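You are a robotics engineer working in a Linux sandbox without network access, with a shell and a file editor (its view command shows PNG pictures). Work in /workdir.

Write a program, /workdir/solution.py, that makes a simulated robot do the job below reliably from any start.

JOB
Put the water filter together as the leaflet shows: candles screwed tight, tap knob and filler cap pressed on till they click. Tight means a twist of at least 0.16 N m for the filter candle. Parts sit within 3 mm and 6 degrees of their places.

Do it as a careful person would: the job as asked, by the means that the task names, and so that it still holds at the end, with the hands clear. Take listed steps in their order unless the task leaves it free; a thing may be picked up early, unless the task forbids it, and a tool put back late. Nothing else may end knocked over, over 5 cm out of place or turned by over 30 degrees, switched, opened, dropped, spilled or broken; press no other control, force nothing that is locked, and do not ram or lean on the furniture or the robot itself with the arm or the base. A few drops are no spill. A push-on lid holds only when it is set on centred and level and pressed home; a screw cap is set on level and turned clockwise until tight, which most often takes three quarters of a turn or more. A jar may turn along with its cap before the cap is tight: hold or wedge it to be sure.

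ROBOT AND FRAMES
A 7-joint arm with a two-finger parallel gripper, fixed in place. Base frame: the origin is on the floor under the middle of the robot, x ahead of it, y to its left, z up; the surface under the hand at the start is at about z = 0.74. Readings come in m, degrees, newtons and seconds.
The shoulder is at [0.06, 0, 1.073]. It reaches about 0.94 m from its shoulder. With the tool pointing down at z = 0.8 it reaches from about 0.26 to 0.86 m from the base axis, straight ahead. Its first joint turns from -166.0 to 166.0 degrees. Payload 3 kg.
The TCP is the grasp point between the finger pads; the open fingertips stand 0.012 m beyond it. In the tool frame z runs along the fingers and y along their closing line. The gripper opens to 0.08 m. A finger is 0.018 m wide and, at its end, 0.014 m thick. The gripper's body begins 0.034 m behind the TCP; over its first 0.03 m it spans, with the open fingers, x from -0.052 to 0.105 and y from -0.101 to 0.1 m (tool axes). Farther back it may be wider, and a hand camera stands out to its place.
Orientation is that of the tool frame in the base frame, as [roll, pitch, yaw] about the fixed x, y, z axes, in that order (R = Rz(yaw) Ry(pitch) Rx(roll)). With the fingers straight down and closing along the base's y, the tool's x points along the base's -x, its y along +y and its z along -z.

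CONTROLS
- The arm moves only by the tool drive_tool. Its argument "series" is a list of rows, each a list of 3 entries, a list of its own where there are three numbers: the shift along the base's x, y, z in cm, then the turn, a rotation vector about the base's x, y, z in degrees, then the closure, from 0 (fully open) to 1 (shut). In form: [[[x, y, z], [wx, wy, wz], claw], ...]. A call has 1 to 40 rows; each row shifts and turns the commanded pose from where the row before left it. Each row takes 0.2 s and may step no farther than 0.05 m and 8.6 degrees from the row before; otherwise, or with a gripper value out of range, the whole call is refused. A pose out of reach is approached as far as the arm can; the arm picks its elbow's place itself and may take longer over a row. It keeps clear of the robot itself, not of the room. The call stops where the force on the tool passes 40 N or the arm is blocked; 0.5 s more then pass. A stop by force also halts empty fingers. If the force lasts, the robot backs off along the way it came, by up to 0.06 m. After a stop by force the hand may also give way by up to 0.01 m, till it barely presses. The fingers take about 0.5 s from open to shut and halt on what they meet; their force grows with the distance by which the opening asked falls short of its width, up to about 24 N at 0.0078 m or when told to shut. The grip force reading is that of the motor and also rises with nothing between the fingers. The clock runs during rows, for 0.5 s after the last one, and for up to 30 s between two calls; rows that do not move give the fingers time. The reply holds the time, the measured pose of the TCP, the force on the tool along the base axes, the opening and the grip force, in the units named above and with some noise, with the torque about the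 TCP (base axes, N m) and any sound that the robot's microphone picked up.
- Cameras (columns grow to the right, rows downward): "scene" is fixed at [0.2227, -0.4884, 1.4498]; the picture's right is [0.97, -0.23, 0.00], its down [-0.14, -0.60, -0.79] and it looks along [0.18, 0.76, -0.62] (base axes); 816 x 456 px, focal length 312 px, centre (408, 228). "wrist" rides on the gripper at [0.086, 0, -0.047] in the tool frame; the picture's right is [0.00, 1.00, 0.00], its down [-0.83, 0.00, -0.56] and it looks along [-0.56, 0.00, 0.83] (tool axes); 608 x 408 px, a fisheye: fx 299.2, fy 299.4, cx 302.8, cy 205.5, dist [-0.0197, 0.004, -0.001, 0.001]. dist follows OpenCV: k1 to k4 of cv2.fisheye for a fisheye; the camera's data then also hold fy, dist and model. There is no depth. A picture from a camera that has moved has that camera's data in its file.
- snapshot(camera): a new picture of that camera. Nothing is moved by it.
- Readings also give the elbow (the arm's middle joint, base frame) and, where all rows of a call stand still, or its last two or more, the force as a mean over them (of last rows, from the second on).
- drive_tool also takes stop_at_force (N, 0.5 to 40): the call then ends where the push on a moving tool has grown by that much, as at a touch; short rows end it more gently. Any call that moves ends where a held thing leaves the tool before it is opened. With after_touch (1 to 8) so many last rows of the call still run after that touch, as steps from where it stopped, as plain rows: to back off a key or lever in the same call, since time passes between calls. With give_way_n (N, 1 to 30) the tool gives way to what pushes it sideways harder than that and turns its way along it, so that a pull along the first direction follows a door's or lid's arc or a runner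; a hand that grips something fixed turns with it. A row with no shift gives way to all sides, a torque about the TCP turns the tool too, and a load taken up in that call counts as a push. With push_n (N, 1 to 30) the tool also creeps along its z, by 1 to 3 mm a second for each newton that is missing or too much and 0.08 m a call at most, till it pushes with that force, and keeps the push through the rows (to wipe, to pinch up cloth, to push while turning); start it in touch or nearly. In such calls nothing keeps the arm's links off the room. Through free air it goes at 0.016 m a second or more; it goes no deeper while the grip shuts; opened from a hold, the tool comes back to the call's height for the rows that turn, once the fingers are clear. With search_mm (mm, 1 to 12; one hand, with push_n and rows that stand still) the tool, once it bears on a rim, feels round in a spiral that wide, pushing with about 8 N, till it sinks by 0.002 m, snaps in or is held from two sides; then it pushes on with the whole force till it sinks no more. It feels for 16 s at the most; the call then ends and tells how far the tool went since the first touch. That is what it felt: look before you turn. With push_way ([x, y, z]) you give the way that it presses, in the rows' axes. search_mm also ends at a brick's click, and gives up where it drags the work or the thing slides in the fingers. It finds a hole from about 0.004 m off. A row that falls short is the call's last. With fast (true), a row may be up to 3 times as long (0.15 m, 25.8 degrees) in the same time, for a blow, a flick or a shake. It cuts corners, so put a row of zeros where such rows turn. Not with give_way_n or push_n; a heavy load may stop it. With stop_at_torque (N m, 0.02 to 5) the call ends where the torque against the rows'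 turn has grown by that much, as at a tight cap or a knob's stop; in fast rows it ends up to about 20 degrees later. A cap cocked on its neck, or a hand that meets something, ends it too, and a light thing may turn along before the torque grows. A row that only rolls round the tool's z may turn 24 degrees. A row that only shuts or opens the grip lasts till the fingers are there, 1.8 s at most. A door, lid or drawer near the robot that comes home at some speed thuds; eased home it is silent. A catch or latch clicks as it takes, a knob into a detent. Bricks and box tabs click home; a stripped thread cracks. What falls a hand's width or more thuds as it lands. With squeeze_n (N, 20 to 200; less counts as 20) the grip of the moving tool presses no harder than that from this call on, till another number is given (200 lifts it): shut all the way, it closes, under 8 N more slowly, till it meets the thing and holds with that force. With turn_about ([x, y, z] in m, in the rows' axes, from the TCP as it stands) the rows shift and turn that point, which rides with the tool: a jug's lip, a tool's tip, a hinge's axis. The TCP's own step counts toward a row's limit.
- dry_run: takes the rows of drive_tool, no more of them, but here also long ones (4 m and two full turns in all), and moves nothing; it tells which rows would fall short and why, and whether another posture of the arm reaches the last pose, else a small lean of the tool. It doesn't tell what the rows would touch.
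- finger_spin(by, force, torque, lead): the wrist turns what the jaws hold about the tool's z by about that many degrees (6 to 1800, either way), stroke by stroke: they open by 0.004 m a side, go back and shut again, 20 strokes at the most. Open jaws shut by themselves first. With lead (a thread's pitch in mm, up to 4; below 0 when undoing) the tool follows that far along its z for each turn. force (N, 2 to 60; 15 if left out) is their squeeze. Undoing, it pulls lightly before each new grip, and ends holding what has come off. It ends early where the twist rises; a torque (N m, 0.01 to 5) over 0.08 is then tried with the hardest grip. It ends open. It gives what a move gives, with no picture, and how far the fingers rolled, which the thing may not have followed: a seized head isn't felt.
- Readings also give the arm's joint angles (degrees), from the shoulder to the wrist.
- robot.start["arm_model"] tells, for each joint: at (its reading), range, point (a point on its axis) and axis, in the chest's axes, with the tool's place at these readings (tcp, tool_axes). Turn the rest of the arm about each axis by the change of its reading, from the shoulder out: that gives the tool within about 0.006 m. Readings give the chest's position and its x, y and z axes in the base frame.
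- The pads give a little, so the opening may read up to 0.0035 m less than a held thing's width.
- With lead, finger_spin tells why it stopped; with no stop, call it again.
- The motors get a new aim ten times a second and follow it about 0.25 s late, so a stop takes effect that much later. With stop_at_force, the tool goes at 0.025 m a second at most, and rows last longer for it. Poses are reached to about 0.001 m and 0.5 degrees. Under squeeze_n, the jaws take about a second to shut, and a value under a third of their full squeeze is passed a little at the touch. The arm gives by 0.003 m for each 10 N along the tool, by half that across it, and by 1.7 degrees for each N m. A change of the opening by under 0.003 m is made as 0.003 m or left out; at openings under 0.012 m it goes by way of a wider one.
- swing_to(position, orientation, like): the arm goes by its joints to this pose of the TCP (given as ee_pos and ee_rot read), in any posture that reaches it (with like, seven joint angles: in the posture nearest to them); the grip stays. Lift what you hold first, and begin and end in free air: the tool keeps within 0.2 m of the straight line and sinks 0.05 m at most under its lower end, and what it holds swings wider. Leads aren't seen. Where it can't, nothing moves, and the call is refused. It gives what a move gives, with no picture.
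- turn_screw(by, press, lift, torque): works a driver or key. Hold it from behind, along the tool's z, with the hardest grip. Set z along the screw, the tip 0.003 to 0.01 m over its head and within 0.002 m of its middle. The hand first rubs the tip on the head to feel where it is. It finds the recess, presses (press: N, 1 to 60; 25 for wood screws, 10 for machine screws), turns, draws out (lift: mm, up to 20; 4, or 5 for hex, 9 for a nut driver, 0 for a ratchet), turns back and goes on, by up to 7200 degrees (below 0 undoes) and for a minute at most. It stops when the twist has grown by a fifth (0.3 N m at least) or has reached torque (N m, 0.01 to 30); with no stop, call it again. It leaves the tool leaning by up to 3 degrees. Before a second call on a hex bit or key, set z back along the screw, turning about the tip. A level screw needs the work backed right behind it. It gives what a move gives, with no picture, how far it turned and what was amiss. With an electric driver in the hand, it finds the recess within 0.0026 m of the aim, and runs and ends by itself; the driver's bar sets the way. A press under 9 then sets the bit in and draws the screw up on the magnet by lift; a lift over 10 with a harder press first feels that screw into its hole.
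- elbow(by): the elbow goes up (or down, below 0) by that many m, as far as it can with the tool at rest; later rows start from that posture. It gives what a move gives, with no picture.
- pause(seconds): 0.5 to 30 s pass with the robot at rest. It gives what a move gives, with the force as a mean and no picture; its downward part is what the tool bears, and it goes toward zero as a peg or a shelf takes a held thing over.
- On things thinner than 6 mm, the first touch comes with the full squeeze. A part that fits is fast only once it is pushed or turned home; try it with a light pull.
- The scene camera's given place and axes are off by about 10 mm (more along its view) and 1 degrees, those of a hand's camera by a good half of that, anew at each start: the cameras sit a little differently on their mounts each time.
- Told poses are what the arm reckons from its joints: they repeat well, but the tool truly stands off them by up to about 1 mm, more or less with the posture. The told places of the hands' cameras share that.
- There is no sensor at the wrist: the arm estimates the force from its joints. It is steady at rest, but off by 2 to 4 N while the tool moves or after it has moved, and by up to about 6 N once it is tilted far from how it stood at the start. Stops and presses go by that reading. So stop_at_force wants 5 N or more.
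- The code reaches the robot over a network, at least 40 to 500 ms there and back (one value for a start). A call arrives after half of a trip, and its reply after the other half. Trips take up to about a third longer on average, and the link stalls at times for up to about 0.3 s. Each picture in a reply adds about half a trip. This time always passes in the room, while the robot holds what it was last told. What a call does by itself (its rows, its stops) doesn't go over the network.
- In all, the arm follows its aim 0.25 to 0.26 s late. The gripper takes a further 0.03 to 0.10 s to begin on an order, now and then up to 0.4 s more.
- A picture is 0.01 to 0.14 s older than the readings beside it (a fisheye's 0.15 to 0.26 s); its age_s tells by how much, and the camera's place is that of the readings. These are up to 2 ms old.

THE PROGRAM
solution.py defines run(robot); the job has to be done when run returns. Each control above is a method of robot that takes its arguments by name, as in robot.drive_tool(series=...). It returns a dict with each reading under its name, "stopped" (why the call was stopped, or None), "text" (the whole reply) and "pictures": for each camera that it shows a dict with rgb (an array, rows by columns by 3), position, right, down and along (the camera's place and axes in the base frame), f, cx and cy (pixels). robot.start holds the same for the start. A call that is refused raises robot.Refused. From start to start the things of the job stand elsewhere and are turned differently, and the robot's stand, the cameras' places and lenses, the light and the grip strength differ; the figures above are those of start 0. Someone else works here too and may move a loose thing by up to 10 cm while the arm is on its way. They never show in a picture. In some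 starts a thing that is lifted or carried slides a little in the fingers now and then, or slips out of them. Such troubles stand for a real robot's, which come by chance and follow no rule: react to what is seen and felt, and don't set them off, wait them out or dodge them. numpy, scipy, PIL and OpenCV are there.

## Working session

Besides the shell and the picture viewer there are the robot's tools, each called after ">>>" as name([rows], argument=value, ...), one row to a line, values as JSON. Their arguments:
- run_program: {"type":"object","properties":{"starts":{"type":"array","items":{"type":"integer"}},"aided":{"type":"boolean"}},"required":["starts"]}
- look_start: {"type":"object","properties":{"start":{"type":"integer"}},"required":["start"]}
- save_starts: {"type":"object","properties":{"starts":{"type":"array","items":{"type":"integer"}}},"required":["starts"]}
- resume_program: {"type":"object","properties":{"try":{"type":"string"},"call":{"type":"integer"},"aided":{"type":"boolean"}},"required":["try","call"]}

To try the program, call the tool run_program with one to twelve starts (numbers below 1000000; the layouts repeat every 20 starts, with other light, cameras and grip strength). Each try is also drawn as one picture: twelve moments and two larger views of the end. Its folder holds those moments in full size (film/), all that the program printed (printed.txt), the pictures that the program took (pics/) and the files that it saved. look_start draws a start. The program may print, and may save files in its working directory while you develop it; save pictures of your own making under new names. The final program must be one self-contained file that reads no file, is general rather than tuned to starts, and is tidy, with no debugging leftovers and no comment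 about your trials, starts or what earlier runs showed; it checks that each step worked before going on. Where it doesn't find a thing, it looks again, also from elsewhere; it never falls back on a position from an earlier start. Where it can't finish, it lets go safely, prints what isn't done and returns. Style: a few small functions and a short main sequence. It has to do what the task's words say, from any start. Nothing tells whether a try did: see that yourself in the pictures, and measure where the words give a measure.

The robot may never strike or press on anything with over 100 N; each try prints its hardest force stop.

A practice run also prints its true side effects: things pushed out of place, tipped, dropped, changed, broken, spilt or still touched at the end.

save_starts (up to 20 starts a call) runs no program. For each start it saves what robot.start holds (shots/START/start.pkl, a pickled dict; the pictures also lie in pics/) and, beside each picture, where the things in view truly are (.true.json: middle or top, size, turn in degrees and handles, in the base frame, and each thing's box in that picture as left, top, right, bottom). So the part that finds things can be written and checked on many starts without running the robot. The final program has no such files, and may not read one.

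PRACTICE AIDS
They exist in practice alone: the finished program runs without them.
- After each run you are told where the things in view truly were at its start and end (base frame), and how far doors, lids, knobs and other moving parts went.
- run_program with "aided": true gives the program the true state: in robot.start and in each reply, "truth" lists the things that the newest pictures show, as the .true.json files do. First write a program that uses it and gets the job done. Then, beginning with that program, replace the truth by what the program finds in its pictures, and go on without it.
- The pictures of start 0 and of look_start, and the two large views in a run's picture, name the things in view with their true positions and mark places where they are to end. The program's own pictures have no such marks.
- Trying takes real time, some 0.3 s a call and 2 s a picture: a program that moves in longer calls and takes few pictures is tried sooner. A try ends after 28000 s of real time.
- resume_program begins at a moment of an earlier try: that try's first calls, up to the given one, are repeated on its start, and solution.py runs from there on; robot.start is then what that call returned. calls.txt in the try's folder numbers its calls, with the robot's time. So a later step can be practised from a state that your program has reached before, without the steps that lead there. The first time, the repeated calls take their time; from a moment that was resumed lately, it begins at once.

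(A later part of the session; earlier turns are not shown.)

```bash
cd /workdir && cat sm.sh lg.sh; W=150 N=7 ./sm.sh 026
```

```text
#!/bin/bash
# sm.sh run... : the unusual events of tries
for r in "$@"; do for f in /workdir/runs/$r*; do echo "-- $(basename $f) $(grep -c '\. in \[' $f/log.txt) ins"
awk '/^#[0-9]+/{n=$1} /=== checkpoint/{k=$3} /MISHAP|TRUE|out of reach.*stretched|\. gone|\. load 1|passed|left the tool|blocked|FAILED|heard: (th|cr)/{print "k" k, n, $0}' $f/log.txt | sed "s/ T \[[^]]*\]//; s/drive_tool//; s/'stop_at_force'/saf/; s/ q \[[^]]*\]//; s/ rows [0-9]*//; s/  */ /g; s/\[ /[/g; s/ \]/]/g; s/ up \[[^]]*\]//; s/ yaw [-0-9.]*//" | cut -c1-${W:-130} | head -${N:-12}
done; done
#!/bin/bash
# lg.sh run width from to
f=$(ls -d /workdir/runs/$1* | head -1)
awk -v a=${3:-0} -v b=${4:-9999} '/^#[0-9]+/{n=substr($1,2)+0} n>=a&&n<=b' $f/log.txt | sed "s,|[^|]*stops so far[^|]*,," | grep -v "snapshot$\|\. others" | sed "s/ T \[[^]]*\]//; s/drive_tool//; s/'stop_at_force'/saf/; s/ q \[[^]]*\]//; s/ rows [0-9]*//; s/  */ /g; s/\[ /[/g; s/ \]/]/g; s/stopped in row//; s/out of reach, approached as far as the arm can/OOR/" | cut -c1-${2:-250}
-- 026_start40 15 ins
k3 #80 . MISHAP knob m0.00 S [362.9 -165.9 0.] H [0.2 0.9 19.3] err [-17.9 76.5 -0.6] tilt 0
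k5 #155 . load 1 2.2 px 0.25 tank m0.81 S [-246.5 72.4 30.8] H [14.3 -46.4 58.8] err [-0.2 0.4 0.2] tilt 0
-- 026_start41 15 ins
k7 #173 . load 1 0.8 px 0.25 washer m0.69 S [-1.6 -0.1 200.3] H [-0.5 -0. 16.4] err [-0.5 0.8 -0.8] tilt 1
-- 026_start42 15 ins
k0 #29 #29 {} t74 p [0.3702, 0.4736, 0.8819] F [0.5, 0.2, 0.3] o0.0 heard: thud|stopped in row 7: the held thing left the tool; the commanded pose is 
k0 #32 . TRUE SLIDE drip dish [33.8 23.4 119.] tilt 0 at [0.312 0.495 0.747]
k0 #32 . MISHAP dish m0.00 S [-72. -180.3 123.6] H [-7.1 38.6 19.6] err [25. 1.2 124.1] tilt 0
k5 #149 . load 1 3.4 px 0.56 tank m0.75 S [-285.3 118.4 52.] H [-0.2 -45.9 62.8] err [-0.2 -0.3 1.4] tilt 23
k6 #176 . load 1 0.8 px 0.27 washer m0.60 S [-60.8 0.3 199.9] H [-1.1 -0. 17.1] err [-0.2 0.6 0.4] tilt 0
k8 #225 . TRUE SLIDE red sealing washer [-0.7 0.4 3.3] tilt 1 at [0.558 0.531 0.941]
k8 #225 . load 1 8.3 px 0.47 washer m0.64 S [60. 1.1 196.7] H [-1.1 0.1 19.4] err [0.6 -0.2 0.3] tilt 1
-- 026_start43 15 ins
k7 #180 . load 1 0.7 px 0.30 washer m0.66 S [-1. 0.4 200.8] H [-0.3 -0. 16.] err [-0.7 1.8 0.3] tilt 1
k11 #258 #258 {} t726 p [0.5722, 0.4159, 0.8434] F [-0.2, -1.3, -1.7] o0.0 |stopped in row 6: the held thing left the tool; the commanded pose is now 
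k11 #259 . MISHAP candle m0.00 S [151.3 -70.4 29.9] H [-0.3 -0.2 73.] err [-0.9 1.2 30.4] tilt 0
-- 026_start44 13 ins
k0 #28 . load 1 1.5 px 0.14 dish m0.63 S [0.3 -96.7 38.8] H [-7.3 -38.4 22.3] err [0.7 0.6 -1.4] tilt 1
k0 #31 . load 1 1.9 px 0.06 dish m0.66 S [-0.7 -97.4 14.5] H [-7.1 -38.5 22.4] err [0.4 -0.2 -0.6] tilt 0
k5 #127 . load 1 1.5 px 0.79 tank m0.81 S [-232.2 73.8 40.1] H [0.3 -46.2 63.7] err [-0. 0.2 0.1] tilt 12
k6 #146 . load 1 0.7 px 0.07 washer m0.60 S [-61.8 1.5 225.2] H [-1.2 0. 17.4] err [0.1 0.7 -1.] tilt 1
k6 #149 . load 1 0.6 px 0.19 washer m0.67 S [-60.8 0.5 200.5] H [-1.2 0. 17.5] err [0.1 0.4 -0.7] tilt 0
k7 #165 . load 1 0.8 px 0.16 washer m0.56 S [-1.4 -0. 225.2] H [-1.7 0. 16.4] err [0.7 -0.1 -1.] tilt 1
k8 #186 . load 1 0.9 px 0.14 washer m0.57 S [58.9 1.7 201.1] H [-0. 0. 15.] err [0.7 -0.3 -0.1] tilt 2
-- 026_start45 8 ins
k8 #189 #189 {} t385 p [0.145, 0.6245, 0.7567] F [-1.0, -0.8, 0.3] o28.8 |stopped in row 3: the held thing left the tool; the commanded pose is now th
k8 #193 #193 {} t394 p [0.3921, 0.5677, 1.0264] F [-1.4, 1.1, 0.1] o28.3 heard: thud|stopped in row 24: the held thing left the tool; the commanded po
k8 #194 . TRUE SLIDE red sealing washer [-85.4 -36.7 93.8] tilt 0 at [0.474 0.614 0.92]
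k8 #194 . MISHAP washer m0.00 S [-85. -90.6 269.9] H [0. 0. 16.4] err [-81.9 -46.2 94.] tilt 0
k8 #241 FAILED Traceback (most recent call last):
-- 026_start46 28 ins
k0 #25 . MISHAP dish m0.00 S [-51.8 -214.3 -0.] H [-7.7 40.3 21.7] err [-26.1 41.8 -1.] tilt 0
k0 #54 . load 1 2.8 px 0.12 dish m0.60 S [-0.9 -212.7 29.] H [-11.9 -38.7 23.3] err [2. 3.8 -2.] tilt 0
k0 #87 . MISHAP stand m0.00 S [-1.3 3.7 0.] H [-113. -28.8 96.8] err [0.6 2.6 1.3] tilt 0
k0 #165 . MISHAP stand m0.00 S [-1.4 3.8 0.] H [-113.7 -25.6 96.4] err [0.6 2.7 1.3] tilt 0
k0 #169 . TRUE SLIDE drip dish [-0.9 -1.5 -0.9] tilt 1 at [0.371 0.417 0.787]
k0 #202 . MISHAP dish m0.00 S [8.3 -206.6 0.] H [-5.7 -38.7 26.8] err [3.9 3.7 -10.] tilt 14
k0 #221 . MISHAP dish m0.00 S [8.2 -206.8 0.] H [-6.6 -39.2 27.1] err [3.7 3.6 -10.] tilt 14
-- 026_start47 15 ins
k8 #170 #170 {} t377 p [0.551, 0.3531, 0.7562] F [0.3, -0.9, -0.5] o32.2 |stopped in row 3: the held thing left the tool; the commanded pose is now th
-- 026_start48 15 ins
k1 #48 #48 {} t108 p [0.372, 0.4173, 0.8873] F [-0.6, 0.2, 0.2] o0.0 heard: thud|stopped in row 6: the held thing left the tool; the commanded pose is
k1 #49 . TRUE SLIDE drip grid [60.4 3.1 111.8] tilt 0 at [0.357 0.401 0.749]
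k1 #49 . MISHAP grid m0.00 S [5.4 -197.5 121.7] H [-8. 0.1 27.6] err [22.7 27.6 122.5] tilt 0
k2 #81 #81 {} t180 p [0.1945, 0.6679, 0.8536] F [1.4, 0.2, -1.8] o0.0 |stopped in row 6: the held thing left the tool; the commanded pose is now the m
k2 #82 . MISHAP tank m0.00 S [-299.9 -112.8 29.4] H [-0.1 -46.7 83.9] err [-3.2 -5. 29.7] tilt 0
k2 #91 . MISHAP tank m0.00 S [-300.7 -106.9 0.] H [0.1 -46.6 158.8] err [-8.6 -67.2 0.3] tilt 0
k5 #164 . TRUE SLIDE filter candle [1.1 0.1 4.1] tilt 1 at [0.165 0.646 0.812]
-- 026_start49 11 ins
k11 #268 #268 {} t744 p [0.7361, -0.2293, 0.9382] F [-2.0, 0.3, -0.6] o0.0 stopped in row 4: the held thing left the tool; the commanded pose is now t
k11 #269 . TRUE SLIDE filter candle [56.9 -58.1 144.4] tilt 91 at [0.716 -0.308 0.759]
k11 #269 . MISHAP candle m0.00 S [268.3 -32.8 126.2] H [-0.6 0.4 72.6] err [20.6 79. 143.6] tilt 91
k11 #324 FAILED Traceback (most recent call last):
-- 026_start50 15 ins
k5 #144 . MISHAP tank m0.00 S [-242.7 89.6 0.] H [15.4 -40.1 64.9] err [0.7 -1.5 0.4] tilt 0
k5 #155 . MISHAP tank m0.00 S [-243.2 90.8 -0.] H [14.9 -39.1 65.5] err [1.1 -0.3 0.4] tilt 0
k5 #166 . MISHAP tank m0.00 S [-243.4 90.9 -0.] H [15. -39.6 65.1] err [1. -0.1 0.4] tilt 0
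k5 #177 . MISHAP tank m0.00 S [-243.3 90.9 -0.] H [15.5 -39.8 64.1] err [1.1 -0.2 0.4] tilt 0
k5 #188 . MISHAP tank m0.00 S [-243.2 90.9 -0.] H [14.9 -39.7 63.5] err [1.2 -0.3 0.4] tilt 0
-- 026_start51 21 ins
k12 #288 #288 {} t870 p [0.7276, 0.402, 1.1078] F [-1.0, 0.4, 0.4] o0.0 heard: thud|stopped in row 12: the held thing left the tool; the commanded pos
k12 #289 . TRUE SLIDE filter cover [162.2 6.6 287.7] tilt 0 at [0.711 0.329 0.762]
k12 #289 . MISHAP cover m0.00 S [267.7 31.9 320.3] H [9.7 0.1 45.8] err [17.1 76.1 321.2] tilt 0
k12 #319 . load 1 3.8 px 0.14 cover m0.41 S [-2.7 1.2 275.9] H [-2.8 0.6 46.5] err [0. -1.4 1.8] tilt 2
k12 #347 . MISHAP tank m0.00 S [-1.3 -0. 172.] H [-26.6 1.2 147.2] err [0.3 -0.4 0.8] tilt 0
```

```bash
cd /workdir && grep -n "checkpoint" runs/026_start44/log.txt | tail -2; ./lg.sh 026_start44 210 318 380 | grep -v "^#[0-9]* {} t.* o79" | head -40; echo; ./lg.sh 026_start45 200 186 250 | grep -v "^#[0-9]* {} t.* o79" | head -30
```

```text
438:=== checkpoint 12 call 284 cpu 38
466:=== checkpoint 13 call 302 cpu 40
#318 {} t966 p [0.4908, 0.4655, 1.0499] F [-0.4, -1.6, 1.8] o80.1 
#320 {} t971 p [0.5143, 0.4808, 1.0698] F [-1.6, -1.7, -2.4] o80.1 
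#321 elbow {'by': 0.2} t972 p [0.5141, 0.4808, 1.0697] F [-0.8, -1.3, -1.5] o80.1 OOR: row 1
#322 {} t974 p [0.5143, 0.4808, 1.0697] F [-0.8, -1.2, -1.6] o80.1 
 . found filler sieve sieve m0.45 S [298.9 -56. 0.] up [-0. -0.] yaw 0.0 H [201.3 119.7 330.8] err [-9.6 3.1 0.4] tilt 180
#324 {} t981 p [0.688, 0.3213, 0.8501] F [-2.8, -0.5, -0.4] o75.9 
 . confirm rival 0.36 sieve m0.30 S [308. -55.3 0.] up [-0. -0.] yaw -0.0 H [4.4 -8. 110.2] err [-2.8 -2.9 0.4] tilt 180
 . MISHAP sieve m0.00 S [298.9 -56. 0.] up [-0. -0.] yaw 0.0 H [0.4 0.2 110.3] err [-9.6 3.1 0.4] tilt 180
#326 {} t983 p [0.6876, 0.3212, 0.8999] F [-1.6, 0.3, -2.2] o75.9 
#327 {} t988 p [0.6714, 0.3329, 0.9297] F [0.0, -1.3, -0.6] o80.1 
#329 {} t993 p [0.6778, 0.3051, 0.9297] F [-1.1, 0.4, -0.2] o80.1 
#331 {} t998 p [0.7055, 0.3116, 0.9297] F [-3.2, -0.9, -1.2] o80.1 
 . found filler sieve sieve m0.31 S [304.3 -50.5 -0.] up [0. -0.] yaw 0.0 H [-13.3 -2.6 189.9] err [-2. 3.1 0.4] tilt 180
#333 {} t1004 p [0.3748, 0.6585, 1.0497] F [-2.4, -1.1, 1.1] o80.1 
#335 {} t1010 p [0.4167, 0.5886, 1.0694] F [-1.8, 0.1, -0.6] o80.1 
#337 {} t1015 p [0.4307, 0.4187, 1.0299] F [-1.7, -0.4, -1.7] o80.1 
#339 {} t1020 p [0.5725, 0.3623, 0.9998] F [-1.4, -1.0, 0.8] o80.1 
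#341 {} t1026 p [0.6212, 0.2841, 0.9899] F [-2.8, -0.6, -0.2] o80.1 
#343 {} t1030 p [0.6146, 0.2912, 0.97] F [-1.5, 0.5, -0.9] o80.1 
 . found filler sieve sieve m0.34 S [307.4 -59. -0.] up [0. 0.] yaw -0.0 H [-11.3 51.4 237.8] err [-5.8 -5.1 0.4] tilt 180
#345 {} t1038 p [0.3041, 0.7295, 1.0093] F [-2.8, 0.2, 0.5] o80.1 
#347 {} t1043 p [0.3452, 0.6589, 0.9895] F [0.5, -2.4, -0.9] o80.1 
#349 {} t1049 p [0.3595, 0.4894, 1.0293] F [-0.4, -0.7, -1.3] o80.1 
#351 {} t1054 p [0.501, 0.4337, 1.0597] F [-2.5, 0.7, -2.6] o80.1 
#353 {} t1060 p [0.5495, 0.3548, 0.9896] F [-0.4, -0.2, -0.6] o80.1 
#355 {} t1065 p [0.5427, 0.3622, 1.0099] F [0.2, -1.9, -0.8] o80.1 
#356 elbow {'by': 0.2} t1066 p [0.5427, 0.3622, 1.01] F [0.2, -1.9, -0.9] o80.1 OOR: row 1
#357 {} t1068 p [0.5427, 0.3622, 1.01] F [0.1, -1.8, -0.8] o80.1 
 . found filler sieve sieve m0.35 S [301.7 -56.3 0.] up [-0. -0.] yaw -0.0 H [-91.9 22.6 295.5] err [-7.9 0.9 0.4] tilt 180
#359 {} t1074 p [0.3387, 0.6939, 1.0101] F [-0.1, -1.0, -0.8] o80.1 
#361 {} t1080 p [0.3803, 0.6233, 1.0299] F [-1.1, 0.2, -1.8] o80.1 
#363 {} t1085 p [0.3944, 0.4542, 1.03] F [-0.9, -0.6, -0.5] o80.1 
#365 {} t1090 p [0.5357, 0.3976, 1.0] F [-1.2, -0.3, -1.1] o80.1 
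#367 {} t1095 p [0.5851, 0.3195, 0.9894] F [-1.3, -1.5, 0.1] o80.1 
#368 elbow {'by': 0.2} t1097 p [0.5852, 0.3193, 0.9896] F [-0.4, -0.5, -0.6] o80.1 OOR: row 1
#369 {} t1098 p [0.585, 0.3194, 0.9894] F [-0.4, -0.5, -0.5] o80.1 
#371 {} t1103 p [0.5779, 0.3263, 0.9699] F [-3.3, 0.1, -0.7] o80.1 
#372 elbow {'by': 0.2} t1104 p [0.5779, 0.3263, 0.9699] F [-3.2, 0.2, -0.8] o80.1 OOR: row 1
#373 {} t1106 p [0.5779, 0.3263, 0.9699] F [-3.3, 0.2, -0.8] o80.1 
 . found filler sieve sieve m0.35 S [305.2 -59.1 0.] up [-0. -0.] yaw 0.0 H [-56.2 36.7 247.] err [-7.4 -3.6 0.4] tilt 180

 . confirm rival 0.94 washer m0.94 S [-299.2 -225.6 0.] up [-0. 0.] yaw 113.1 H [0.4 0.3 101.3] err [1.2 -0.2 0.1] tilt 0
#187 {saf: 6} t383 p [0.145, 0.6244, 0.7566] F [-0.8, -0.7, 0.4] o51.0 
 . confirm rival 0.86 washer m0.85 S [-299.6 -225.8 0.] up [-0. 0.] yaw 113.1 H [-0. 0.5 16.5] err [0.7 -0.1 0.1] tilt 0
 . joint washer m0.92 S [-299.3 -225.7 0.] up [-0. 0.] yaw 113.1 H [0.3 0.5 16.5] err [1. -0.2 0.1] tilt 0
#189 {} t385 p [0.145, 0.6245, 0.7567] F [-1.0, -0.8, 0.3] o28.8 | 3: the held thing left the tool; the commanded pose is now the measured one
#190 {} t386 p [0.145, 0.6245, 0.7567] F [-0.8, -0.9, 0.4] o29.7 
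#191 {} t388 p [0.1449, 0.6248, 0.787] F [-0.6, -0.2, 1.0] o29.7 
 . load 0 1.0 px 0.00 washer m0.77 S [-300. -225.1 30.5] up [-0.7 -0.] yaw 112.9 H [0. 0. 16.4] err [0.9 -0.2 0.6] tilt 0
#193 {} t394 p [0.3921, 0.5677, 1.0264] F [-1.4, 1.1, 0.1] o28.3 heard: thud| 24: the held thing left the tool; the commanded pose is now the measured one
 . TRUE SLIDE red sealing washer [-85.4 -36.7 93.8] tilt 0 at [0.474 0.614 0.92]
 . MISHAP washer m0.00 S [-85. -90.6 269.9] up [0.1 0.2] yaw 17.2 H [0. 0. 16.4] err [-81.9 -46.2 94.] tilt 0
#195 {} t396 p [0.392, 0.5677, 1.0768] F [-0.9, 0.8, 0.1] o28.3 
#196 {} t401 p [0.3727, 0.5676, 0.9704] F [-1.0, 1.7, 1.9] o80.1 
#198 {} t406 p [0.392, 0.5479, 1.0301] F [-1.4, 1.3, -0.5] o80.1 
#200 {} t410 p [0.4118, 0.5677, 1.0296] F [-1.8, 0.6, 1.7] o80.1 
 . found sealing washer washer m0.39 S [-53.5 -87.1 -0.] up [0. -0.] yaw -0.0 H [6.2 19.2 289.5] err [2.8 1. -10.9] tilt 51
#202 {} t416 p [0.3737, 0.6561, 1.0304] F [-1.4, 0.4, 0.1] o80.1 
#204 {} t421 p [0.417, 0.5853, 1.0303] F [-0.9, 1.3, -0.5] o80.1 
#206 {} t426 p [0.431, 0.416, 1.0301] F [-2.4, 1.1, -0.5] o80.1 
#208 {} t431 p [0.5725, 0.3598, 1.0004] F [-1.2, 1.5, 0.3] o80.1 
#210 {} t436 p [0.6216, 0.2819, 0.9902] F [-1.7, 0.9, 1.6] o80.1 
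#211 elbow {'by': 0.2} t437 p [0.6217, 0.282, 0.9903] F [-1.9, 0.4, 0.2] o80.1 OOR: row 1
#212 {} t438 p [0.6217, 0.2819, 0.9902] F [-1.9, 0.4, 0.3] o80.1 
#214 {} t443 p [0.6143, 0.2887, 0.9705] F [-0.7, 0.4, 0.8] o80.1 
#215 elbow {'by': 0.2} t444 p [0.6143, 0.2887, 0.9706] F [-0.7, 0.3, 0.7] o80.1 OOR: row 1
#216 {} t445 p [0.6143, 0.2887, 0.9706] F [-0.6, 0.4, 0.8] o80.1 
 . found sealing washer washer m0.48 S [-53.8 -88.6 -0.] up [0. -0.] yaw 0.0 H [331.5 148.9 165.5] err [1.5 0.1 -10.9] tilt 51
#218 {} t455 p [0.5767, 0.4052, 0.8881] F [-0.9, 0.6, 1.0] o45.1 
 . confirm rival 0.78 candle m0.78 S [160.7 -75.2 0.] up [-0. 0.] yaw -0.0 H [0.5 0.1 148.] err [0.7 -0.1 0.1] tilt 0
#220 {saf: 6} t460 p [0.5766, 0.4046, 0.8133] F [-1.6, 1.2, 0.8] o45.1 
```

```bash
cd /workdir && cat src/a_shapes.py
```

```text
"""Assembles the water filter in the leaflet's order, guided by the wrist camera and by touch."""
import contextlib
import itertools
import re

import cv2
import numpy as np
from numpy.linalg import inv, norm
from scipy.linalg import block_diag
from scipy.spatial.distance import cdist
from scipy.spatial.transform import Rotation

MM = 0.001
X, Y, Z = np.eye(3)


class Trouble(Exception):
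    """A step that can't be finished."""


# ---------------------------------------------------------------- frames

def pose(place=(0, 0, 0), turn=(0, 0, 0)):
    """A 4x4 frame from a place and a rotation vector in degrees."""
    frame = np.eye(4)
    frame[:3, :3] = Rotation.from_rotvec(np.array(turn, float), degrees=True).as_matrix()
    frame[:3, 3] = place
    return frame


def shift(x=0, y=0, z=0):
    """A shift given in mm."""
    return pose(np.array([x, y, z]) * MM)


def spin(axis, degrees):
    return pose(turn=axis * degrees)


def nudged(frame, move=(0, 0, 0), turn=(0, 0, 0)):
    """The frame shifted, and turned about its own origin, along the base's axes."""
    result = pose(turn=turn) @ frame
    result[:3, 3] = frame[:3, 3] + move
    return result


def carry(frame, points):
    return points @ frame[:3, :3].T + frame[:3, 3]


def unit(vectors):
    return vectors / (norm(vectors, axis=-1, keepdims=True) + 1e-12)


def turn_between(a, b):
    return Rotation.from_matrix(b[:3, :3] @ a[:3, :3].T).as_rotvec(degrees=True)


def bearing(vector):
    return np.degrees(np.arctan2(vector[1], vector[0]))


def tilt(frame):
    return np.degrees(np.arccos(np.clip(frame[2, 2], -1, 1)))


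def ramp(value, low, high):
    return np.clip((value - low) / (high - low), 0, 1)


# ---------------------------------------------------------------- shapes of the parts

def beyond(points, core):
    """Signed distance of points from a box of half sizes `core`."""
    d = np.abs(points) - core
    return norm(np.maximum(d, 0), axis=-1) + np.minimum(d.max(-1), 0)


class Shell:
    """A profile of (r, z) corners in mm, swept round a rectangle of half sizes `core`."""
    CELL = 0.25 * MM

    def __init__(self, profile, core=(0, 0), frame=np.eye(4), clear=False):
        self.profile, self.core = np.array(profile) * MM, np.array(core) * MM
        self.frame, self.clear = frame, clear
        self.origin = self.profile.min(0) - MM
        cells = np.int32((self.profile - self.origin) / self.CELL)
        self.section = cv2.fillPoly(np.zeros(cells.max(0)[::-1] + 5, np.uint8), [cells], 1)
        wide = self.core + self.profile[:, 0].max()
        self.box = np.array([[*-wide, self.profile[:, 1].min()], [*wide, self.profile[:, 1].max()]])
        self.edges = self.sample_edges()

    def outline(self, r):
        """Points round the outline at offset r, and their outward directions."""
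        points, outs = [], []
        arc = max(round(r * np.pi / 2 / (3 * MM)), 0 if self.core.any() else 5)
        for k, sign in enumerate(([1, 1], [-1, 1], [-1, -1], [1, -1])):
            corner = (self.core + min(r, 0)) * sign
            angles = (k + (np.arange(arc) + 0.5) / max(arc, 1)) * np.pi / 2
            count = round(2 * abs(corner[k % 2]) / (3 * MM))
            along = np.outer((np.arange(count) + 0.5) / max(count, 1), -2 * corner * np.eye(2)[k % 2])
            out = np.r_[np.c_[np.cos(angles), np.sin(angles)], np.tile(sign * np.eye(2)[1 - k % 2], (count, 1))]
            points.append(corner + np.r_[np.zeros((arc, 2)), along] + max(r, 0) * out)
            outs.append(out)
        return np.vstack(points), np.vstack(outs)

    def sample_edges(self):
        """For each sample of a crease or possible contour: point, tangent and both face normals."""
        def lifted(out, rz):
            return np.c_[out * rz[0], np.full(len(out), rz[1])]
        ends = np.roll(self.profile, -1, 0)
        steps = unit(ends - self.profile)
        normals = np.c_[steps[:, 1], -steps[:, 0]]
        rows = []
        for k, (start, end) in enumerate(zip(self.profile, ends)):
            if start[0] > 0.2 * MM - self.core.min():
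                points, out = self.outline(start[0])
                rows.append([lifted(points, (1, start[1])), lifted(out[:, ::-1] * [-1, 1], (1, 0)),
                             lifted(out, normals[k - 1]), lifted(out, normals[k])])
            count = round(abs(end[1] - start[1]) / (3 * MM))
            if normals[k, 0] > 0.5 and min(start[0], end[0]) >= 0:
                angles = np.radians(np.arange(5, 360, 10))
                out, left, right = (np.c_[np.cos(angles + d), np.sin(angles + d)] for d in np.radians([0, -5, 5]))
                for share in (np.arange(count) + 0.5) / max(count, 1):
                    rows.append([lifted(out, start + share * (end - start)) + lifted(self.core * np.sign(out), (1, 0)),
                                 lifted(out, steps[k]), lifted(left, normals[k]), lifted(right, normals[k])])
        edges = np.concatenate([np.stack(row, 1) for row in rows]) @ self.frame[:3, :3].T
        edges[:, 0] += self.frame[:3, 3]
        return edges

    def skin(self):
        """Points all over the surface."""
        rounds = [np.linspace(start, end, int(norm(end - start) / (8 * MM)) + 1, endpoint=False)
                  for start, end in zip(self.profile, np.roll(self.profile, -1, 0))]
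        outlines = [(self.outline(r)[0], z) for r, z in np.vstack(rounds)]
        return carry(self.frame, np.vstack([np.c_[points, np.full(len(points), z)] for points, z in outlines]))

    def hides(self, points, eye):
        """Which of the points (in the part's frame) this shell hides from the eye."""
        points, eye = carry(inv(self.frame), points), carry(inv(self.frame), eye)
        rays, enter, leave = crossing(self.box, points, eye)
        hidden = leave > enter
        if hidden.any():
            enter, leave = enter[hidden, None], leave[hidden, None]
            depth = enter + (leave - enter) * np.linspace(0, 1, int((leave - enter).max() / (1.5 * MM)) + 3)
            path = points[hidden, None] + rays[hidden, None] * depth[..., None]
            cells = (np.stack([beyond(path[..., :2], self.core), path[..., 2]], -1) - self.origin) / self.CELL
            cells = np.clip(cells.astype(int), 0, np.array(self.section.shape[::-1]) - 1)
            hidden[hidden] = self.section[cells[..., 1], cells[..., 0]].any(1)
        return hidden


def crossing(box, points, eye):
    """The rays from the points to the eye, and where along them they enter and leave the box."""
    rays = unit(eye - points) + 1e-9
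    depths = (box[:, None] - points) / rays
    return rays, np.maximum(depths.min(0).max(1), 0.5 * MM), np.minimum(depths.max(0).min(1), norm(eye - points, axis=1))


class Kind:
    """A sort of part: its shells, and the face (z, inner r, outer r, colour) by which it's first noticed."""

    def __init__(self, name, face, shells, period=0):
        self.name, self.shells, self.period = name, shells, period
        self.face, self.colour = np.array(face[:3]) * MM, face[3]
        self.edges = np.concatenate([shell.edges for shell in shells])
        self.cloud = np.vstack([shell.skin() for shell in shells])
        self.box = np.array([self.cloud.min(0), self.cloud.max(0)])


def ring(inner, outer, low, high):
    return [(inner, low), (outer, low), (outer, high), (inner, high)]


TANK = (90, 40)
STUDS = (-60, 0, 60)
STAND = Kind("stand", (91, -6, 3, "white"), [
    Shell([(-55, 4), (2.8, 4), (2.8, 90.7), (-6.1, 90.7), (-6.1, 83.5), (-55, 83.5)], (105, 55)),
    Shell([(-36, 4), (2.9, 4), (2.9, 12.8), (-6.3, 12.8), (-6.3, 7), (-36, 7)], (47, 35.3), shift(y=-97.2))], 360)
DISH = Kind("drip dish", (14, -10, 6.4, "blue"), [
    Shell([(-21.4, 0), (4, 0), (6.4, 3), (6.4, 14), (4, 14), (4, 4), (2, 2), (-21.4, 2)], (33.4, 21.4))], 180)
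GRID = Kind("drip grid", (19, -10, 4.6, "grey"), [
    Shell([(-19.5, 0), (4.6, 0), (4.6, 19), (1.6, 19), (1.6, 18.9), (-19.5, 18.9)], (31.5, 19.5))], 180)
LOWER = Kind("lower tank", (100, 5, 8, "white"), [
    Shell(ring(4.8, 8.2, 92, 100), TANK),
    Shell([(-40, 0), (7.2, 0), (8, 92), (5, 92), (4.2, 3), (-40, 3)], TANK, clear=True),
    Shell(ring(24.9, 27, 3, 13)),
    Shell([(0, 5), (6.3, 5), (11, 16), (11, 38), (3.9, 38), (3.9, 46), (3.2, 47.5), (0, 47.5)], frame=shift(y=-97)),
    Shell([(0, 0), (12.8, 0), (12.8, 4.3), (8, 4.3), (8, 40), (0, 40)], frame=shift(0, -48, 25) @ spin(X, 90))], 360)
UPPER = Kind("upper tank", (76, 5, 8, "blue"), [
    Shell(ring(5.1, 8.1, 16.2, 76), TANK),
    Shell([(-40, 0), (4.2, 0), (4.2, 12), (10.7, 12), (10.7, 16.2), (1.4, 16.2), (1.4, 3), (-40, 3)], TANK),
    *(Shell([(0, 3), (6, 3), (6, 21.5), (4.8, 23.5), (0, 23.5)], frame=shift(x)) for x in STUDS)], 180)
COVER = Kind("cover", (32, -12, 0, "white"), [
    Shell([(-43.8, 11), (0, 11), (0, 32), (-43.8, 32)], (93.8, 43.8)),
    Shell([(0, 0), (4, 0), (4, 8), (10.3, 8), (10.3, 11), (0, 11)], TANK),
    Shell(ring(24.4, 28, 32, 44.2))], 180)
CARTRIDGE = Kind("mineral cartridge", (52, 10, 22, "white"), [
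    Shell([(0, 0), (20.5, 0), (22, 2), (22, 52), (18, 56), (7, 56), (8, 74), (6, 77), (0, 77)])])
CANDLE = Kind("filter candle", (74, 0, 12, "blue"), [
    Shell([(0, 0), (19.6, 0), (19.6, 14), (19, 14), (19, 54), (16, 58), (12.3, 58), (12.3, 74), (0, 74)])])
WASHER = Kind("sealing washer", (8, 6.6, 15.6, "red"), [Shell(ring(6.6, 15.6, 0, 8))])
KNOB = Kind("tap knob", (18, 0, 12, "blue"), [Shell([(0, 0), (12.6, 0), (12.6, 16.3), (11, 18), (0, 18)])])
SIEVE = Kind("filler sieve", (31, 24, 28, "green"), [
    Shell([(0, 0), (20.4, 0), (23.7, 20.2), (28, 20.2), (28, 31.1), (24, 31.1), (24, 23.2), (20.4, 23.2), (18.2, 3.5), (0, 3.5)])])
CAP = Kind("filler cap", (10, 15, 28, "blue"), [
    Shell([(0, 0), (22, 0), (23.7, 8), (28, 8), (28, 10.2), (9, 13.2), (11, 27.1), (9, 29.2), (0, 29.2)])])
PARTS = [UPPER, LOWER, COVER, DISH, SIEVE, CAP, GRID, CARTRIDGE, *[CANDLE] * 3, *[WASHER] * 3, KNOB]


def hand_boxes(opening):
    """The hand as boxes (lowest and highest corner) in the tool frame: four for the fingers, then the body."""
    w = opening / MM / 2
    boxes = [[(-10.5, w, -10), (10.5, w + 15.5, 12)], [(-10.5, -w - 15.5, -10), (10.5, -w, 12)],
             [(-10.5, w + 3, -40), (10.5, w + 26.5, -10)], [(-10.5, -w - 26.5, -40), (10.5, -w - 3, -10)],
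             [(-21, -101, -50), (21, 101, -34)], [(-31, -104, -130), (31, 104, -48)],
             [(-52, -19, -90), (-31, 19, -47)], [(74, -15, -90), (108, 15, -48)],
             [(31, -8, -110), (80, 8, -68)], [(-50, -50, -280), (50, 50, -105)]]
    return np.array(boxes) * MM


class Thing:
    """One part and where it's believed to be."""

    def __init__(self, kind, frame):
        self.kind, self.frame, self.aside = kind, frame, False

    @property
    def place(self):
        return self.frame[:3, 3]

    def cloud(self):
        return carry(self.frame, self.kind.cloud)
```

```bash
cd /workdir && cat src/b_sight.py src/c_arm.py
```

```text
# ---------------------------------------------------------------- pictures

def camera_frame(picture):
    frame = pose(picture["position"])
    frame[:3, :3] = Rotation.from_matrix(np.array([picture[k] for k in ("right", "down", "along")]).T).as_matrix()
    return frame


def lookup(image, pixels):
    flat = np.ascontiguousarray(pixels, np.float32).reshape(len(pixels), -1, 2)
    return cv2.remap(image, flat, None, cv2.INTER_LINEAR).reshape(pixels.shape[:-1] + image.shape[2:])


def edge_field(image):
    """Per pixel, a vector at twice the angle of the colour gradient; its length nears 1 on a clear edge."""
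    gx, gy = cv2.Sobel(image, -1, 1, 0, scale=1 / 8), cv2.Sobel(image, -1, 0, 1, scale=1 / 8)
    field = np.dstack([(gx * gx - gy * gy).sum(2), 2 * (gx * gy).sum(2)])
    return field / ((gx * gx + gy * gy).sum(2) + (0.035 * (image.mean(2) + 25)) ** 2)[..., None]


def doubled(normals):
    return np.stack([normals[..., 0] ** 2 - normals[..., 1] ** 2, 2 * normals[..., 0] * normals[..., 1]], -1)


def colour_maps(image):
    red, green, blue = np.moveaxis(np.log(image + 8), 2, 0)
    light = image.mean(2) / np.percentile(image.mean(2), 99)
    plain = ramp(red - blue, 0.2, 0.08) * ramp(blue - red, 0.55, 0.4) * ramp(green - red, 0.4, 0.28)
    return {"blue": ramp(blue - red, 0.3, 0.5) * ramp(blue - green, 0.1, 0.22), "red": ramp(red - green, 0.5, 0.7),
            "green": ramp(green - red, 0.2, 0.4) * ramp(green - blue, 0.05, 0.2),
            "white": plain * ramp(light, 0.35, 0.6), "grey": plain * ramp(light, 0.65, 0.5)}


class Camera:
    """Where the wrist camera sits on the tool: as told, and as calibrated."""

    def __init__(self, tool, picture):
        self.told = inv(tool) @ camera_frame(picture)
        self.mount = self.told.copy()


class View:
    """A wrist picture, with the tool's pose when it was taken."""

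    def __init__(self, camera, picture, reading):
        self.camera, self.lens, self.opening = camera, picture, reading["opening"]
        self.tool = camera_frame(picture) @ inv(camera.told)
        self.tool[:3, 3] = reading["ee_pos"]
        self.image = cv2.GaussianBlur(picture["rgb"].astype(np.float32), (0, 0), 0.7)
        self.field, self.colours = edge_field(self.image), colour_maps(self.image)

    @property
    def frame(self):
        return self.tool @ self.camera.mount

    def project(self, points):
        x, y, z = np.moveaxis(carry(inv(self.frame), points), -1, 0)
        radius = np.hypot(x, y) + 1e-12
        angle = np.minimum(np.arctan2(radius, z), 1.5)
        scale = angle * np.polyval([*self.lens["dist"][::-1], 1], angle * angle) / radius
        return np.stack([self.lens["f"] * scale * x + self.lens["cx"], self.lens["fy"] * scale * y + self.lens["cy"]], -1)

    def shows(self, points):
        """Which points lie within the lens's circle and the picture, and not behind the hand."""
        pixels = self.project(points)
        seen = (pixels > 5).all(1) & (pixels < np.array(self.image.shape[1::-1]) - 6).all(1)
        seen &= norm(pixels - [self.lens["cx"], self.lens["cy"]], axis=1) < 0.985 * self.lens["f"]
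        local = carry(inv(self.tool), points)
        for box in hand_boxes(self.opening)[:5] + np.array([[-MM], [MM]]):
            _, enter, leave = crossing(box, local, self.camera.mount[:3, 3])
            seen &= leave <= enter
        return seen

    def edges_of(self, thing, others):
        """The thing's edge samples that this picture should show."""
        eye = carry(inv(thing.frame), self.frame[:3, 3])
        points, _, left, right = np.moveaxis(thing.kind.edges, 1, 0)
        front = [((eye - points) * side).sum(1) > 0 for side in (left, right)]
        edges = thing.kind.edges[(front[0] != front[1]) | front[0] & ((left * right).sum(1) < 0.9)]
        points = carry(thing.frame, edges[:, 0] + 0.6 * MM * unit(edges[:, 2] + edges[:, 3]))
        seen = self.shows(points)
        for cover in [thing, *(other for other in others if other is not thing)]:
            back = inv(cover.frame)
            for shell in cover.kind.shells:
                if seen.any() and not shell.clear:
                    seen[seen] = ~shell.hides(carry(back, points[seen]), carry(back, self.frame[:3, 3]))
        return edges[seen]

    def trace(self, frame, edges):
        """Points, their pixels, the edges' normals there, and how a point's shift moves it along that normal."""
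        points, tangents = carry(frame, edges[:, 0]), edges[:, 1] @ frame[:3, :3].T
        pixels = self.project(points)
        normals = unit(self.project(points + 1e-4 * tangents) - pixels)[:, ::-1] * [-1, 1]
        across = unit(np.cross(points - self.frame[:3, 3], tangents))
        scale = ((self.project(points + 1e-4 * across) - pixels) * normals).sum(1) / 1e-4
        return points, pixels, normals, across * scale[:, None]

    def nearest_edges(self, pixels, normals, reach):
        """How far along each normal the picture's edge lies, and how clear that edge is."""
        steps = np.arange(-reach - 1, reach + 1.1, 0.5)
        lines = pixels[:, None] + normals[:, None] * steps[:, None]
        colours = sum(lookup(self.image, lines + side * normals[:, None, ::-1] * [-1, 1]) for side in (-1, 0, 1)) / 3
        slope = norm(colours[:, 2:] - colours[:, :-2], axis=2)
        before, middle, after = slope[:, :-2], slope[:, 1:-1], slope[:, 2:]
        merit = np.sqrt(middle) * (middle >= before) * (middle > after) * np.exp(-(steps[2:-2] / reach) ** 2)
        best = np.arange(len(pixels)), merit.argmax(1)
        bend = np.minimum(before[best] - 2 * middle[best] + after[best], -1e-6)
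        offsets = steps[2:-2][best[1]] + np.clip(0.25 * (before[best] - after[best]) / bend, -0.25, 0.25)
        return offsets, ramp(middle[best] / (colours[:, 2:-2][best].mean(1) + 20), 0.03, 0.11) * (merit[best] > 0)


# ---------------------------------------------------------------- fitting shapes to pictures

ON_BENCH = np.array([20, 20, 0.01, 0.01, 0.01, 20])
MOUNT_DOUBT = np.array([5, 5, 5, 0.6, 0.6, 0.6])
STEP = np.array([MM] * 3 + [np.pi / 180] * 3)


def stiffness(thing, doubt, about):
    """How strongly a fit holds the thing where it is, if it may move by `doubt` (mm and degrees) in the frame `about`."""
    motion = block_diag(about[:3, :3].T, about[:3, :3].T)
    motion[:3, 3:] = about[:3, :3].T @ np.cross(np.eye(3), about[:3, 3] - thing.place).T * STEP[3] / MM
    own_axis = np.r_[0, 0, 0, thing.frame[:3, 2]] * (0 if thing.kind.period else 1e3)
    return motion.T / doubt ** 2 @ motion + np.outer(own_axis, own_axis)


def fit(things, views, others, doubt, reaches=(4, 3, 2, 1.5), about=None, calibrate=False):
    """Moves the things until their edges match. With `calibrate`, the camera's mount and the bench's height are fitted too."""
    size = 6 * len(things)
    prior = block_diag(*(stiffness(thing, doubt, pose(thing.place) if about is None else about) for thing in things),
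                       np.diag(np.r_[MOUNT_DOUBT, 10] ** -2 * (1 if calibrate else 1e8)))
    moved = np.zeros(size + 7)
    seen = [[view.edges_of(thing, others) for view in views] for thing in things]
    for reach in reaches:
        blocks = [edge_equations(thing, view, edges, reach, 6 * k, size)
                  for k, thing in enumerate(things) for view, edges in zip(views, seen[k]) if len(edges)]
        if not blocks:
            return
        rows, offsets, clarity = (np.concatenate(part) for part in zip(*blocks))
        step = np.zeros(size + 7)
        for _ in range(6):
            weights = 0.3 * clarity / (1 + ((offsets - rows @ step) / (0.3 * reach)) ** 2)
            step = np.linalg.solve(rows.T @ (rows * weights[:, None]) + prior, rows.T @ (weights * offsets) - prior @ moved)
        moved += step
        for k, thing in enumerate(things):
            thing.frame = nudged(thing.frame, (step[6 * k:6 * k + 3] + step[-1] * Z) * MM, step[6 * k + 3:6 * k + 6])
        if calibrate:
            views[0].camera.mount = views[0].camera.mount @ pose(step[size:size + 3] * MM, step[size + 3:size + 6])


def edge_equations(thing, view, edges, reach, column, size):
    points, pixels, normals, rate = view.trace(thing.frame, edges)
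    rows = np.zeros((len(edges), size + 7))
    rows[:, column:column + 6] = np.c_[rate, np.cross(points - thing.place, rate)] * STEP
    axes = view.frame[:3, :3]
    rows[:, size:size + 6] = -np.c_[rate @ axes, np.cross(points - view.frame[:3, 3], rate) @ axes] * STEP
    rows[:, -1] = rate[:, 2] * MM
    return (rows, *view.nearest_edges(pixels, normals, reach))


def best_of(thing, views, others, frames):
    """Puts the thing at that one of the frames where its edges meet the most edges in the pictures."""
    frames, merit = np.array(frames), np.zeros(len(frames))
    for view in views:
        edges = view.edges_of(thing, others)
        if len(edges):
            thinned = edges[::len(edges) // 200 + 1]
            normals = view.trace(thing.frame, thinned)[2]
            pixels = view.project(thinned[:, 0] @ frames[:, :3, :3].transpose(0, 2, 1) + frames[:, None, :3, 3])
            merit += len(edges) * (lookup(view.field, pixels) * doubled(normals)).sum(2).mean(1)
    thing.frame = frames[merit.argmax()]


def around(frame, moves=(), turns=(), pivot=None):
    """All frames got by shifts (axis, span in mm, step) and turns (axis, span in degrees, step) about the pivot."""
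    def sums(spans):
        ranges = [np.outer(np.arange(-(span // step), span // step + 1) * step, axis) for axis, span, step in spans]
        return np.array([sum(choice, np.zeros(3)) for choice in itertools.product(*ranges)])
    centre = pose(frame[:3, 3] if pivot is None else pivot)
    turned = np.array([centre @ pose(turn=turn) @ inv(centre) @ frame for turn in sums(turns)])
    frames = np.tile(turned, (len(sums(moves)), 1, 1))
    frames[:, :3, 3] += np.repeat(sums(moves), len(turned), 0) * MM
    return frames


def face_points(kind, share):
    z, inner, outer = kind.face
    points, out = kind.shells[0].outline(inner + share * (outer - inner))
    return np.c_[points, np.full(len(points), z)], out


def hits(view, frame, edges):
    """0 to 1 for each edge sample: whether the picture has an edge there, running the same way."""
    _, pixels, normals, _ = view.trace(frame, edges)
    offsets, clarity = view.nearest_edges(pixels, normals, 2)
    along = ramp((lookup(view.field, pixels) * doubled(normals)).sum(1), 0.1, 0.4)
    return along * (clarity > 0) * ramp(np.abs(offsets), 1.5, 0.8)


def gain(view, edges, old, new):
    """How much better the edges match at the new frame than at the old, judged where the two differ."""
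    _, pixels, normals, _ = view.trace(old, edges)
    apart = np.abs(((view.trace(new, edges)[1] - pixels) * normals).sum(1)) > 1.5
    return (hits(view, new, edges) - hits(view, old, edges))[apart].sum() / (apart.sum() + 10)


def match(thing, views, others):
    """0 to 1: how well the thing's edges and colour show in the pictures, where it's believed to be."""
    found, tints = [], []
    for view in views:
        edges = view.edges_of(thing, others)
        if len(edges):
            found.extend(hits(view, thing.frame, edges))
        points = carry(thing.frame, face_points(thing.kind, 0.5)[0])
        if len(edges) > 20 and view.shows(points).any():
            tints.extend(lookup(view.colours[thing.kind.colour], view.project(points[view.shows(points)])))
    return np.mean(found) * ramp(np.mean(tints or [1]), 0, 0.35) if len(found) > 20 else 0.0


def drift(thing, view, frame):
    """By how many pixels the thing's edges stand off from where they'd be at that frame."""
    points = thing.kind.edges[:, 0]
    return norm(view.project(carry(thing.frame, points)) - view.project(carry(frame, points)), axis=1).mean()


def uncovered(thing, view, others):
    """The share of the thing's edges that the other things don't hide."""
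    return len(view.edges_of(thing, others)) / (len(view.edges_of(thing, [])) + 1)


def in_view(thing, views, others):
    """Whether one of the pictures should show most of the thing, and from near by."""
    points = carry(thing.frame, face_points(thing.kind, 0.5)[0])
    return any(view.shows(points).mean() > 0.7 and norm(thing.place - view.frame[:3, 3]) < 0.35
               and uncovered(thing, view, others) > 0.7 for view in views)


def settle(thing, views, others, span=6):
    """Fits a thing that stands level within `span` mm of where it's believed to be; returns the match."""
    turns = [(Z, 6, 1.5)] if thing.kind.period else []
    best_of(thing, views, others, around(thing.frame, [(X, span, 1.5), (Y, span, 1.5)], turns))
    fit([thing], views, others, ON_BENCH)
    return match(thing, views, others)


# ---------------------------------------------------------------- finding parts on the bench

def plan_view(views, area, cell, z, colour):
    """Colour and edge maps of the level z, fused from the pictures, over an area (frame, width, depth)."""
    frame, width, depth = area
    x, y = np.meshgrid(np.arange(-width / 2, width / 2, cell), np.arange(-depth / 2, depth / 2, cell))
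    points = carry(frame, np.dstack([x, y, np.full_like(x, z)]))
    total, count = 0, 0
    for view in views:
        pixels, coarse = view.project(points), points[::4, ::4]
        seen = view.shows(coarse.reshape(-1, 3)).reshape(coarse.shape[:2]).astype(np.uint8)
        seen = cv2.resize(cv2.erode(seen, np.ones((3, 3))), x.shape[::-1])
        weight = (seen / norm(points - view.frame[:3, 3], axis=2) ** 2)[..., None]
        layers = np.dstack([lookup(view.colours[colour], pixels), edge_field(lookup(view.image, pixels))])
        total, count = total + weight * layers, count + weight
    return points, np.float32(total / (count + 1))


def candidates(kind, views, area, cell, count):
    """The frames where the kind's face shows best."""
    points, layers = plan_view(views, area, cell, kind.face[0], kind.colour)
    (rim, out), face = face_points(kind, 1), np.vstack([face_points(kind, share)[0] for share in (0.3, 0.5, 0.7)])
    half = int(norm(rim[:, :2], axis=1).max() / cell) + 2

    def response(layer, turn, spots, weights):
        kernel = np.zeros((2 * half + 1,) * 2, np.float32)
        cells = np.round(carry(turn, spots) / cell).astype(int) + half
        np.add.at(kernel, (cells[:, 1], cells[:, 0]), weights / len(spots))
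        return cv2.filter2D(layers[..., layer], -1, cv2.GaussianBlur(kernel, (3, 3), 0.7), borderType=cv2.BORDER_CONSTANT)

    turns, merit = [spin(Z, yaw) for yaw in (range(-90, 90, 3) if kind.period else [0])], []
    for turn in turns:
        angles = doubled(out @ turn[:2, :2].T)
        edge = response(1, turn, rim, angles[:, 0]) + response(2, turn, rim, angles[:, 1])
        merit.append(np.maximum(edge, 0) * np.minimum(response(0, turn, face, 1), 0.6))
    best, turn_at = np.max(merit, 0), np.argmax(merit, 0)
    for _ in range(count):
        row, column = np.unravel_index(best.argmax(), best.shape)
        if best[row, column] < 0.02:
            return
        frame = area[0] @ turns[turn_at[row, column]]
        frame[:3, 3] = points[row, column] - kind.face[0] * Z
        yield frame
        cv2.circle(best, (int(column), int(row)), int(0.012 / cell), 0, -1)


def overlaps(a, b):
    def enters(thing, other):
        shell = other.kind.shells[0]
        return beyond(carry(inv(other.frame), thing.cloud())[:, :2], shell.core).min() < shell.profile[:, 0].max() - 6 * MM
    return norm((a.place - b.place)[:2]) < 0.01 or enters(a, b) or enters(b, a)


def find(kind, views, area, others, cell=2 * MM):
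    """The best match for one more thing of this kind on the bench, and how good that is."""
    best, best_match = None, 0
    things = (Thing(kind, frame) for frame in candidates(kind, views, area, cell, 20))
    free = (thing for thing in things if not any(overlaps(thing, other) for other in others))
    for thing in itertools.islice(free, 4):
        found = settle(thing, views, others)
        if found > best_match and any(uncovered(thing, view, others) > 0.55 for view in views):
            best, best_match = thing, found
    return best, best_match


# ---------------------------------------------------------------- the arm

SHOULDER = np.array([0.06, 0, 1.073])
STRETCH = 0.711
STROKE = 0.08


def facing(place, heading, lean=0):
    """A tool pose, fingers down, whose camera looks towards `heading`; `lean` tips the fingers that way."""
    return pose(place) @ spin(Z, heading) @ spin(Y, 180 - lean)


def wrist_turn(tool):
    """The tool's heading from straight outward, counted the way the last joint gets there."""
    return (bearing(-tool[:3, 0]) - bearing(tool[:3, 3] - SHOULDER) + 135) % 360 - 135


def wrist_frame(tool):
    """The wrist's frame with the elbow up: x runs to the tool's axis, y along the housing that stands out sideways."""
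    frame, flange = tool @ spin(X, 180), tool[:3, 3] - 0.207 * tool[:3, 2]
    return pose(flange - tool[:3, 3]) @ frame @ spin(Z, bearing((flange - SHOULDER) @ frame[:3, :3])) @ shift(-88)


def stretch(tool):
    return norm(wrist_frame(tool)[:3, 3] - SHOULDER)


def reachable(tool):
    return stretch(tool) <= STRETCH and -90 < wrist_turn(tool) < 180


def within_reach(tool, limit=STRETCH):
    while stretch(tool) > limit:
        tool = nudged(tool, 2 * MM * unit((SHOULDER - tool[:3, 3]) * [1, 1, 0]))
    return tool


def leg(start, goal, speed):
    """Poses from start to goal, eased at both ends, a row apart."""
    move = goal[:3, 3] - start[:3, 3]
    swing = (bearing(goal[:3, 3] - SHOULDER) - bearing(start[:3, 3] - SHOULDER) + 180) % 360 - 180
    swing += wrist_turn(goal) - wrist_turn(start)
    tip = turn_between(start, spin(Z, -swing) @ goal)
    count = int(np.ceil(max(norm(move) / (0.2 * speed), (abs(swing) + norm(tip)) / 7.5, 0.01)))
    pace = np.minimum(np.minimum(np.arange(count + 2) + 1, np.arange(count + 2)[::-1] + 1), 2.0) if count > 1 else np.ones(1)
    shares = np.cumsum(pace) / pace.sum()
    return [nudged(nudged(start, move * s, tip * s), turn=Z * swing * s) for s in shares]


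class Arm:
    """Keeps the commanded pose and the latest readings, and turns poses into rows."""

    def __init__(self, robot):
        self.robot, self.reading, self.closure, self.clicked = robot, robot.start, 0.0, False
        self.aim = self.tool

    @property
    def tool(self):
        frame = pose(self.reading["ee_pos"])
        frame[:3, :3] = Rotation.from_euler("xyz", self.reading["ee_rot"], degrees=True).as_matrix()
        return frame

    @property
    def opening(self):
        return self.reading["opening"]

    @property
    def holds(self):
        """Whether something keeps the fingers wider than they were told to be."""
        return self.opening > STROKE * (1 - self.closure) + 0.5 * MM

    def follow(self, poses, **options):
        """Drives through the poses; tells why it was stopped, or None."""
        for first in range(0, len(poses), 40):
            chain = [self.aim, *poses[first:first + 40]]
            series = [[((b - a)[:3, 3] * 100).tolist(), turn_between(a, b).tolist(), self.closure]
                      for a, b in zip(chain, chain[1:])]
            self.reading = self.robot.drive_tool(series=series, **options)
            self.aim = chain[-1]
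            self.clicked |= bool(re.search("snap|click", str(self.reading.get("heard"))))
            if "out of reach" in self.reading["text"]:
                self.aim = self.tool
                return "out of reach"
            if self.reading["stopped"]:
                way = unit((chain[-1] - chain[0])[:3, 3])
                aim = nudged(chain[-1], way * (way @ (self.tool - chain[-1])[:3, 3]))
                self.aim = aim if norm((aim - self.tool)[:3]) < 0.02 and norm((aim - self.tool)[:3, 3]) < 3 * MM else self.tool
                break
        return self.reading["stopped"]

    def move(self, *goals, speed=0.2, **options):
        poses = [within_reach(step, STRETCH + 5 * MM) for a, b in zip([self.aim, *goals], goals) for step in leg(a, b, speed)]
        return self.follow(poses + poses[-1:] * 2, **options)

    def rise(self, height, speed=0.1):
        return self.move(within_reach(nudged(self.aim, Z * height)), speed=speed)

    def creep(self, goal, force=6, share=1.0, lift=0.0):
        """Goes slowly, by the way of `lift` above it, a share of the way from the measured pose to the goal; stops at a touch."""
        aim = nudged(self.aim, share * (goal - self.tool)[:3, 3], share * turn_between(self.tool, goal))
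        return self.move(nudged(aim, Z * lift), aim, speed=0.025, stop_at_force=force)

    def align(self, goal, tolerance):
        """Comes down to the goal, and again from just above while the joints' friction leaves it off; tells if it got near."""
        stopped = self.creep(goal)
        for _ in range(6):
            if stopped or norm((goal - self.tool)[:3, 3] * [1, 1, 0.6]) < tolerance:
                break
            stopped = self.creep(goal, share=0.7, lift=0.008)
        return norm((goal - self.tool)[:3, 3]) < 2.5 * MM

    def jaws(self, opening):
        self.closure = 1 - min(opening / STROKE, 1)
        for _ in range(3):
            if not self.follow([self.aim] * 3):
                break

    def take(self, reading):
        self.reading = reading
        self.aim = self.tool

    def raise_elbow(self):
        if abs(self.reading["joint angles"][2]) > 27:
            self.robot.elbow(by=0.2)
            self.follow([self.aim] * 3)
```

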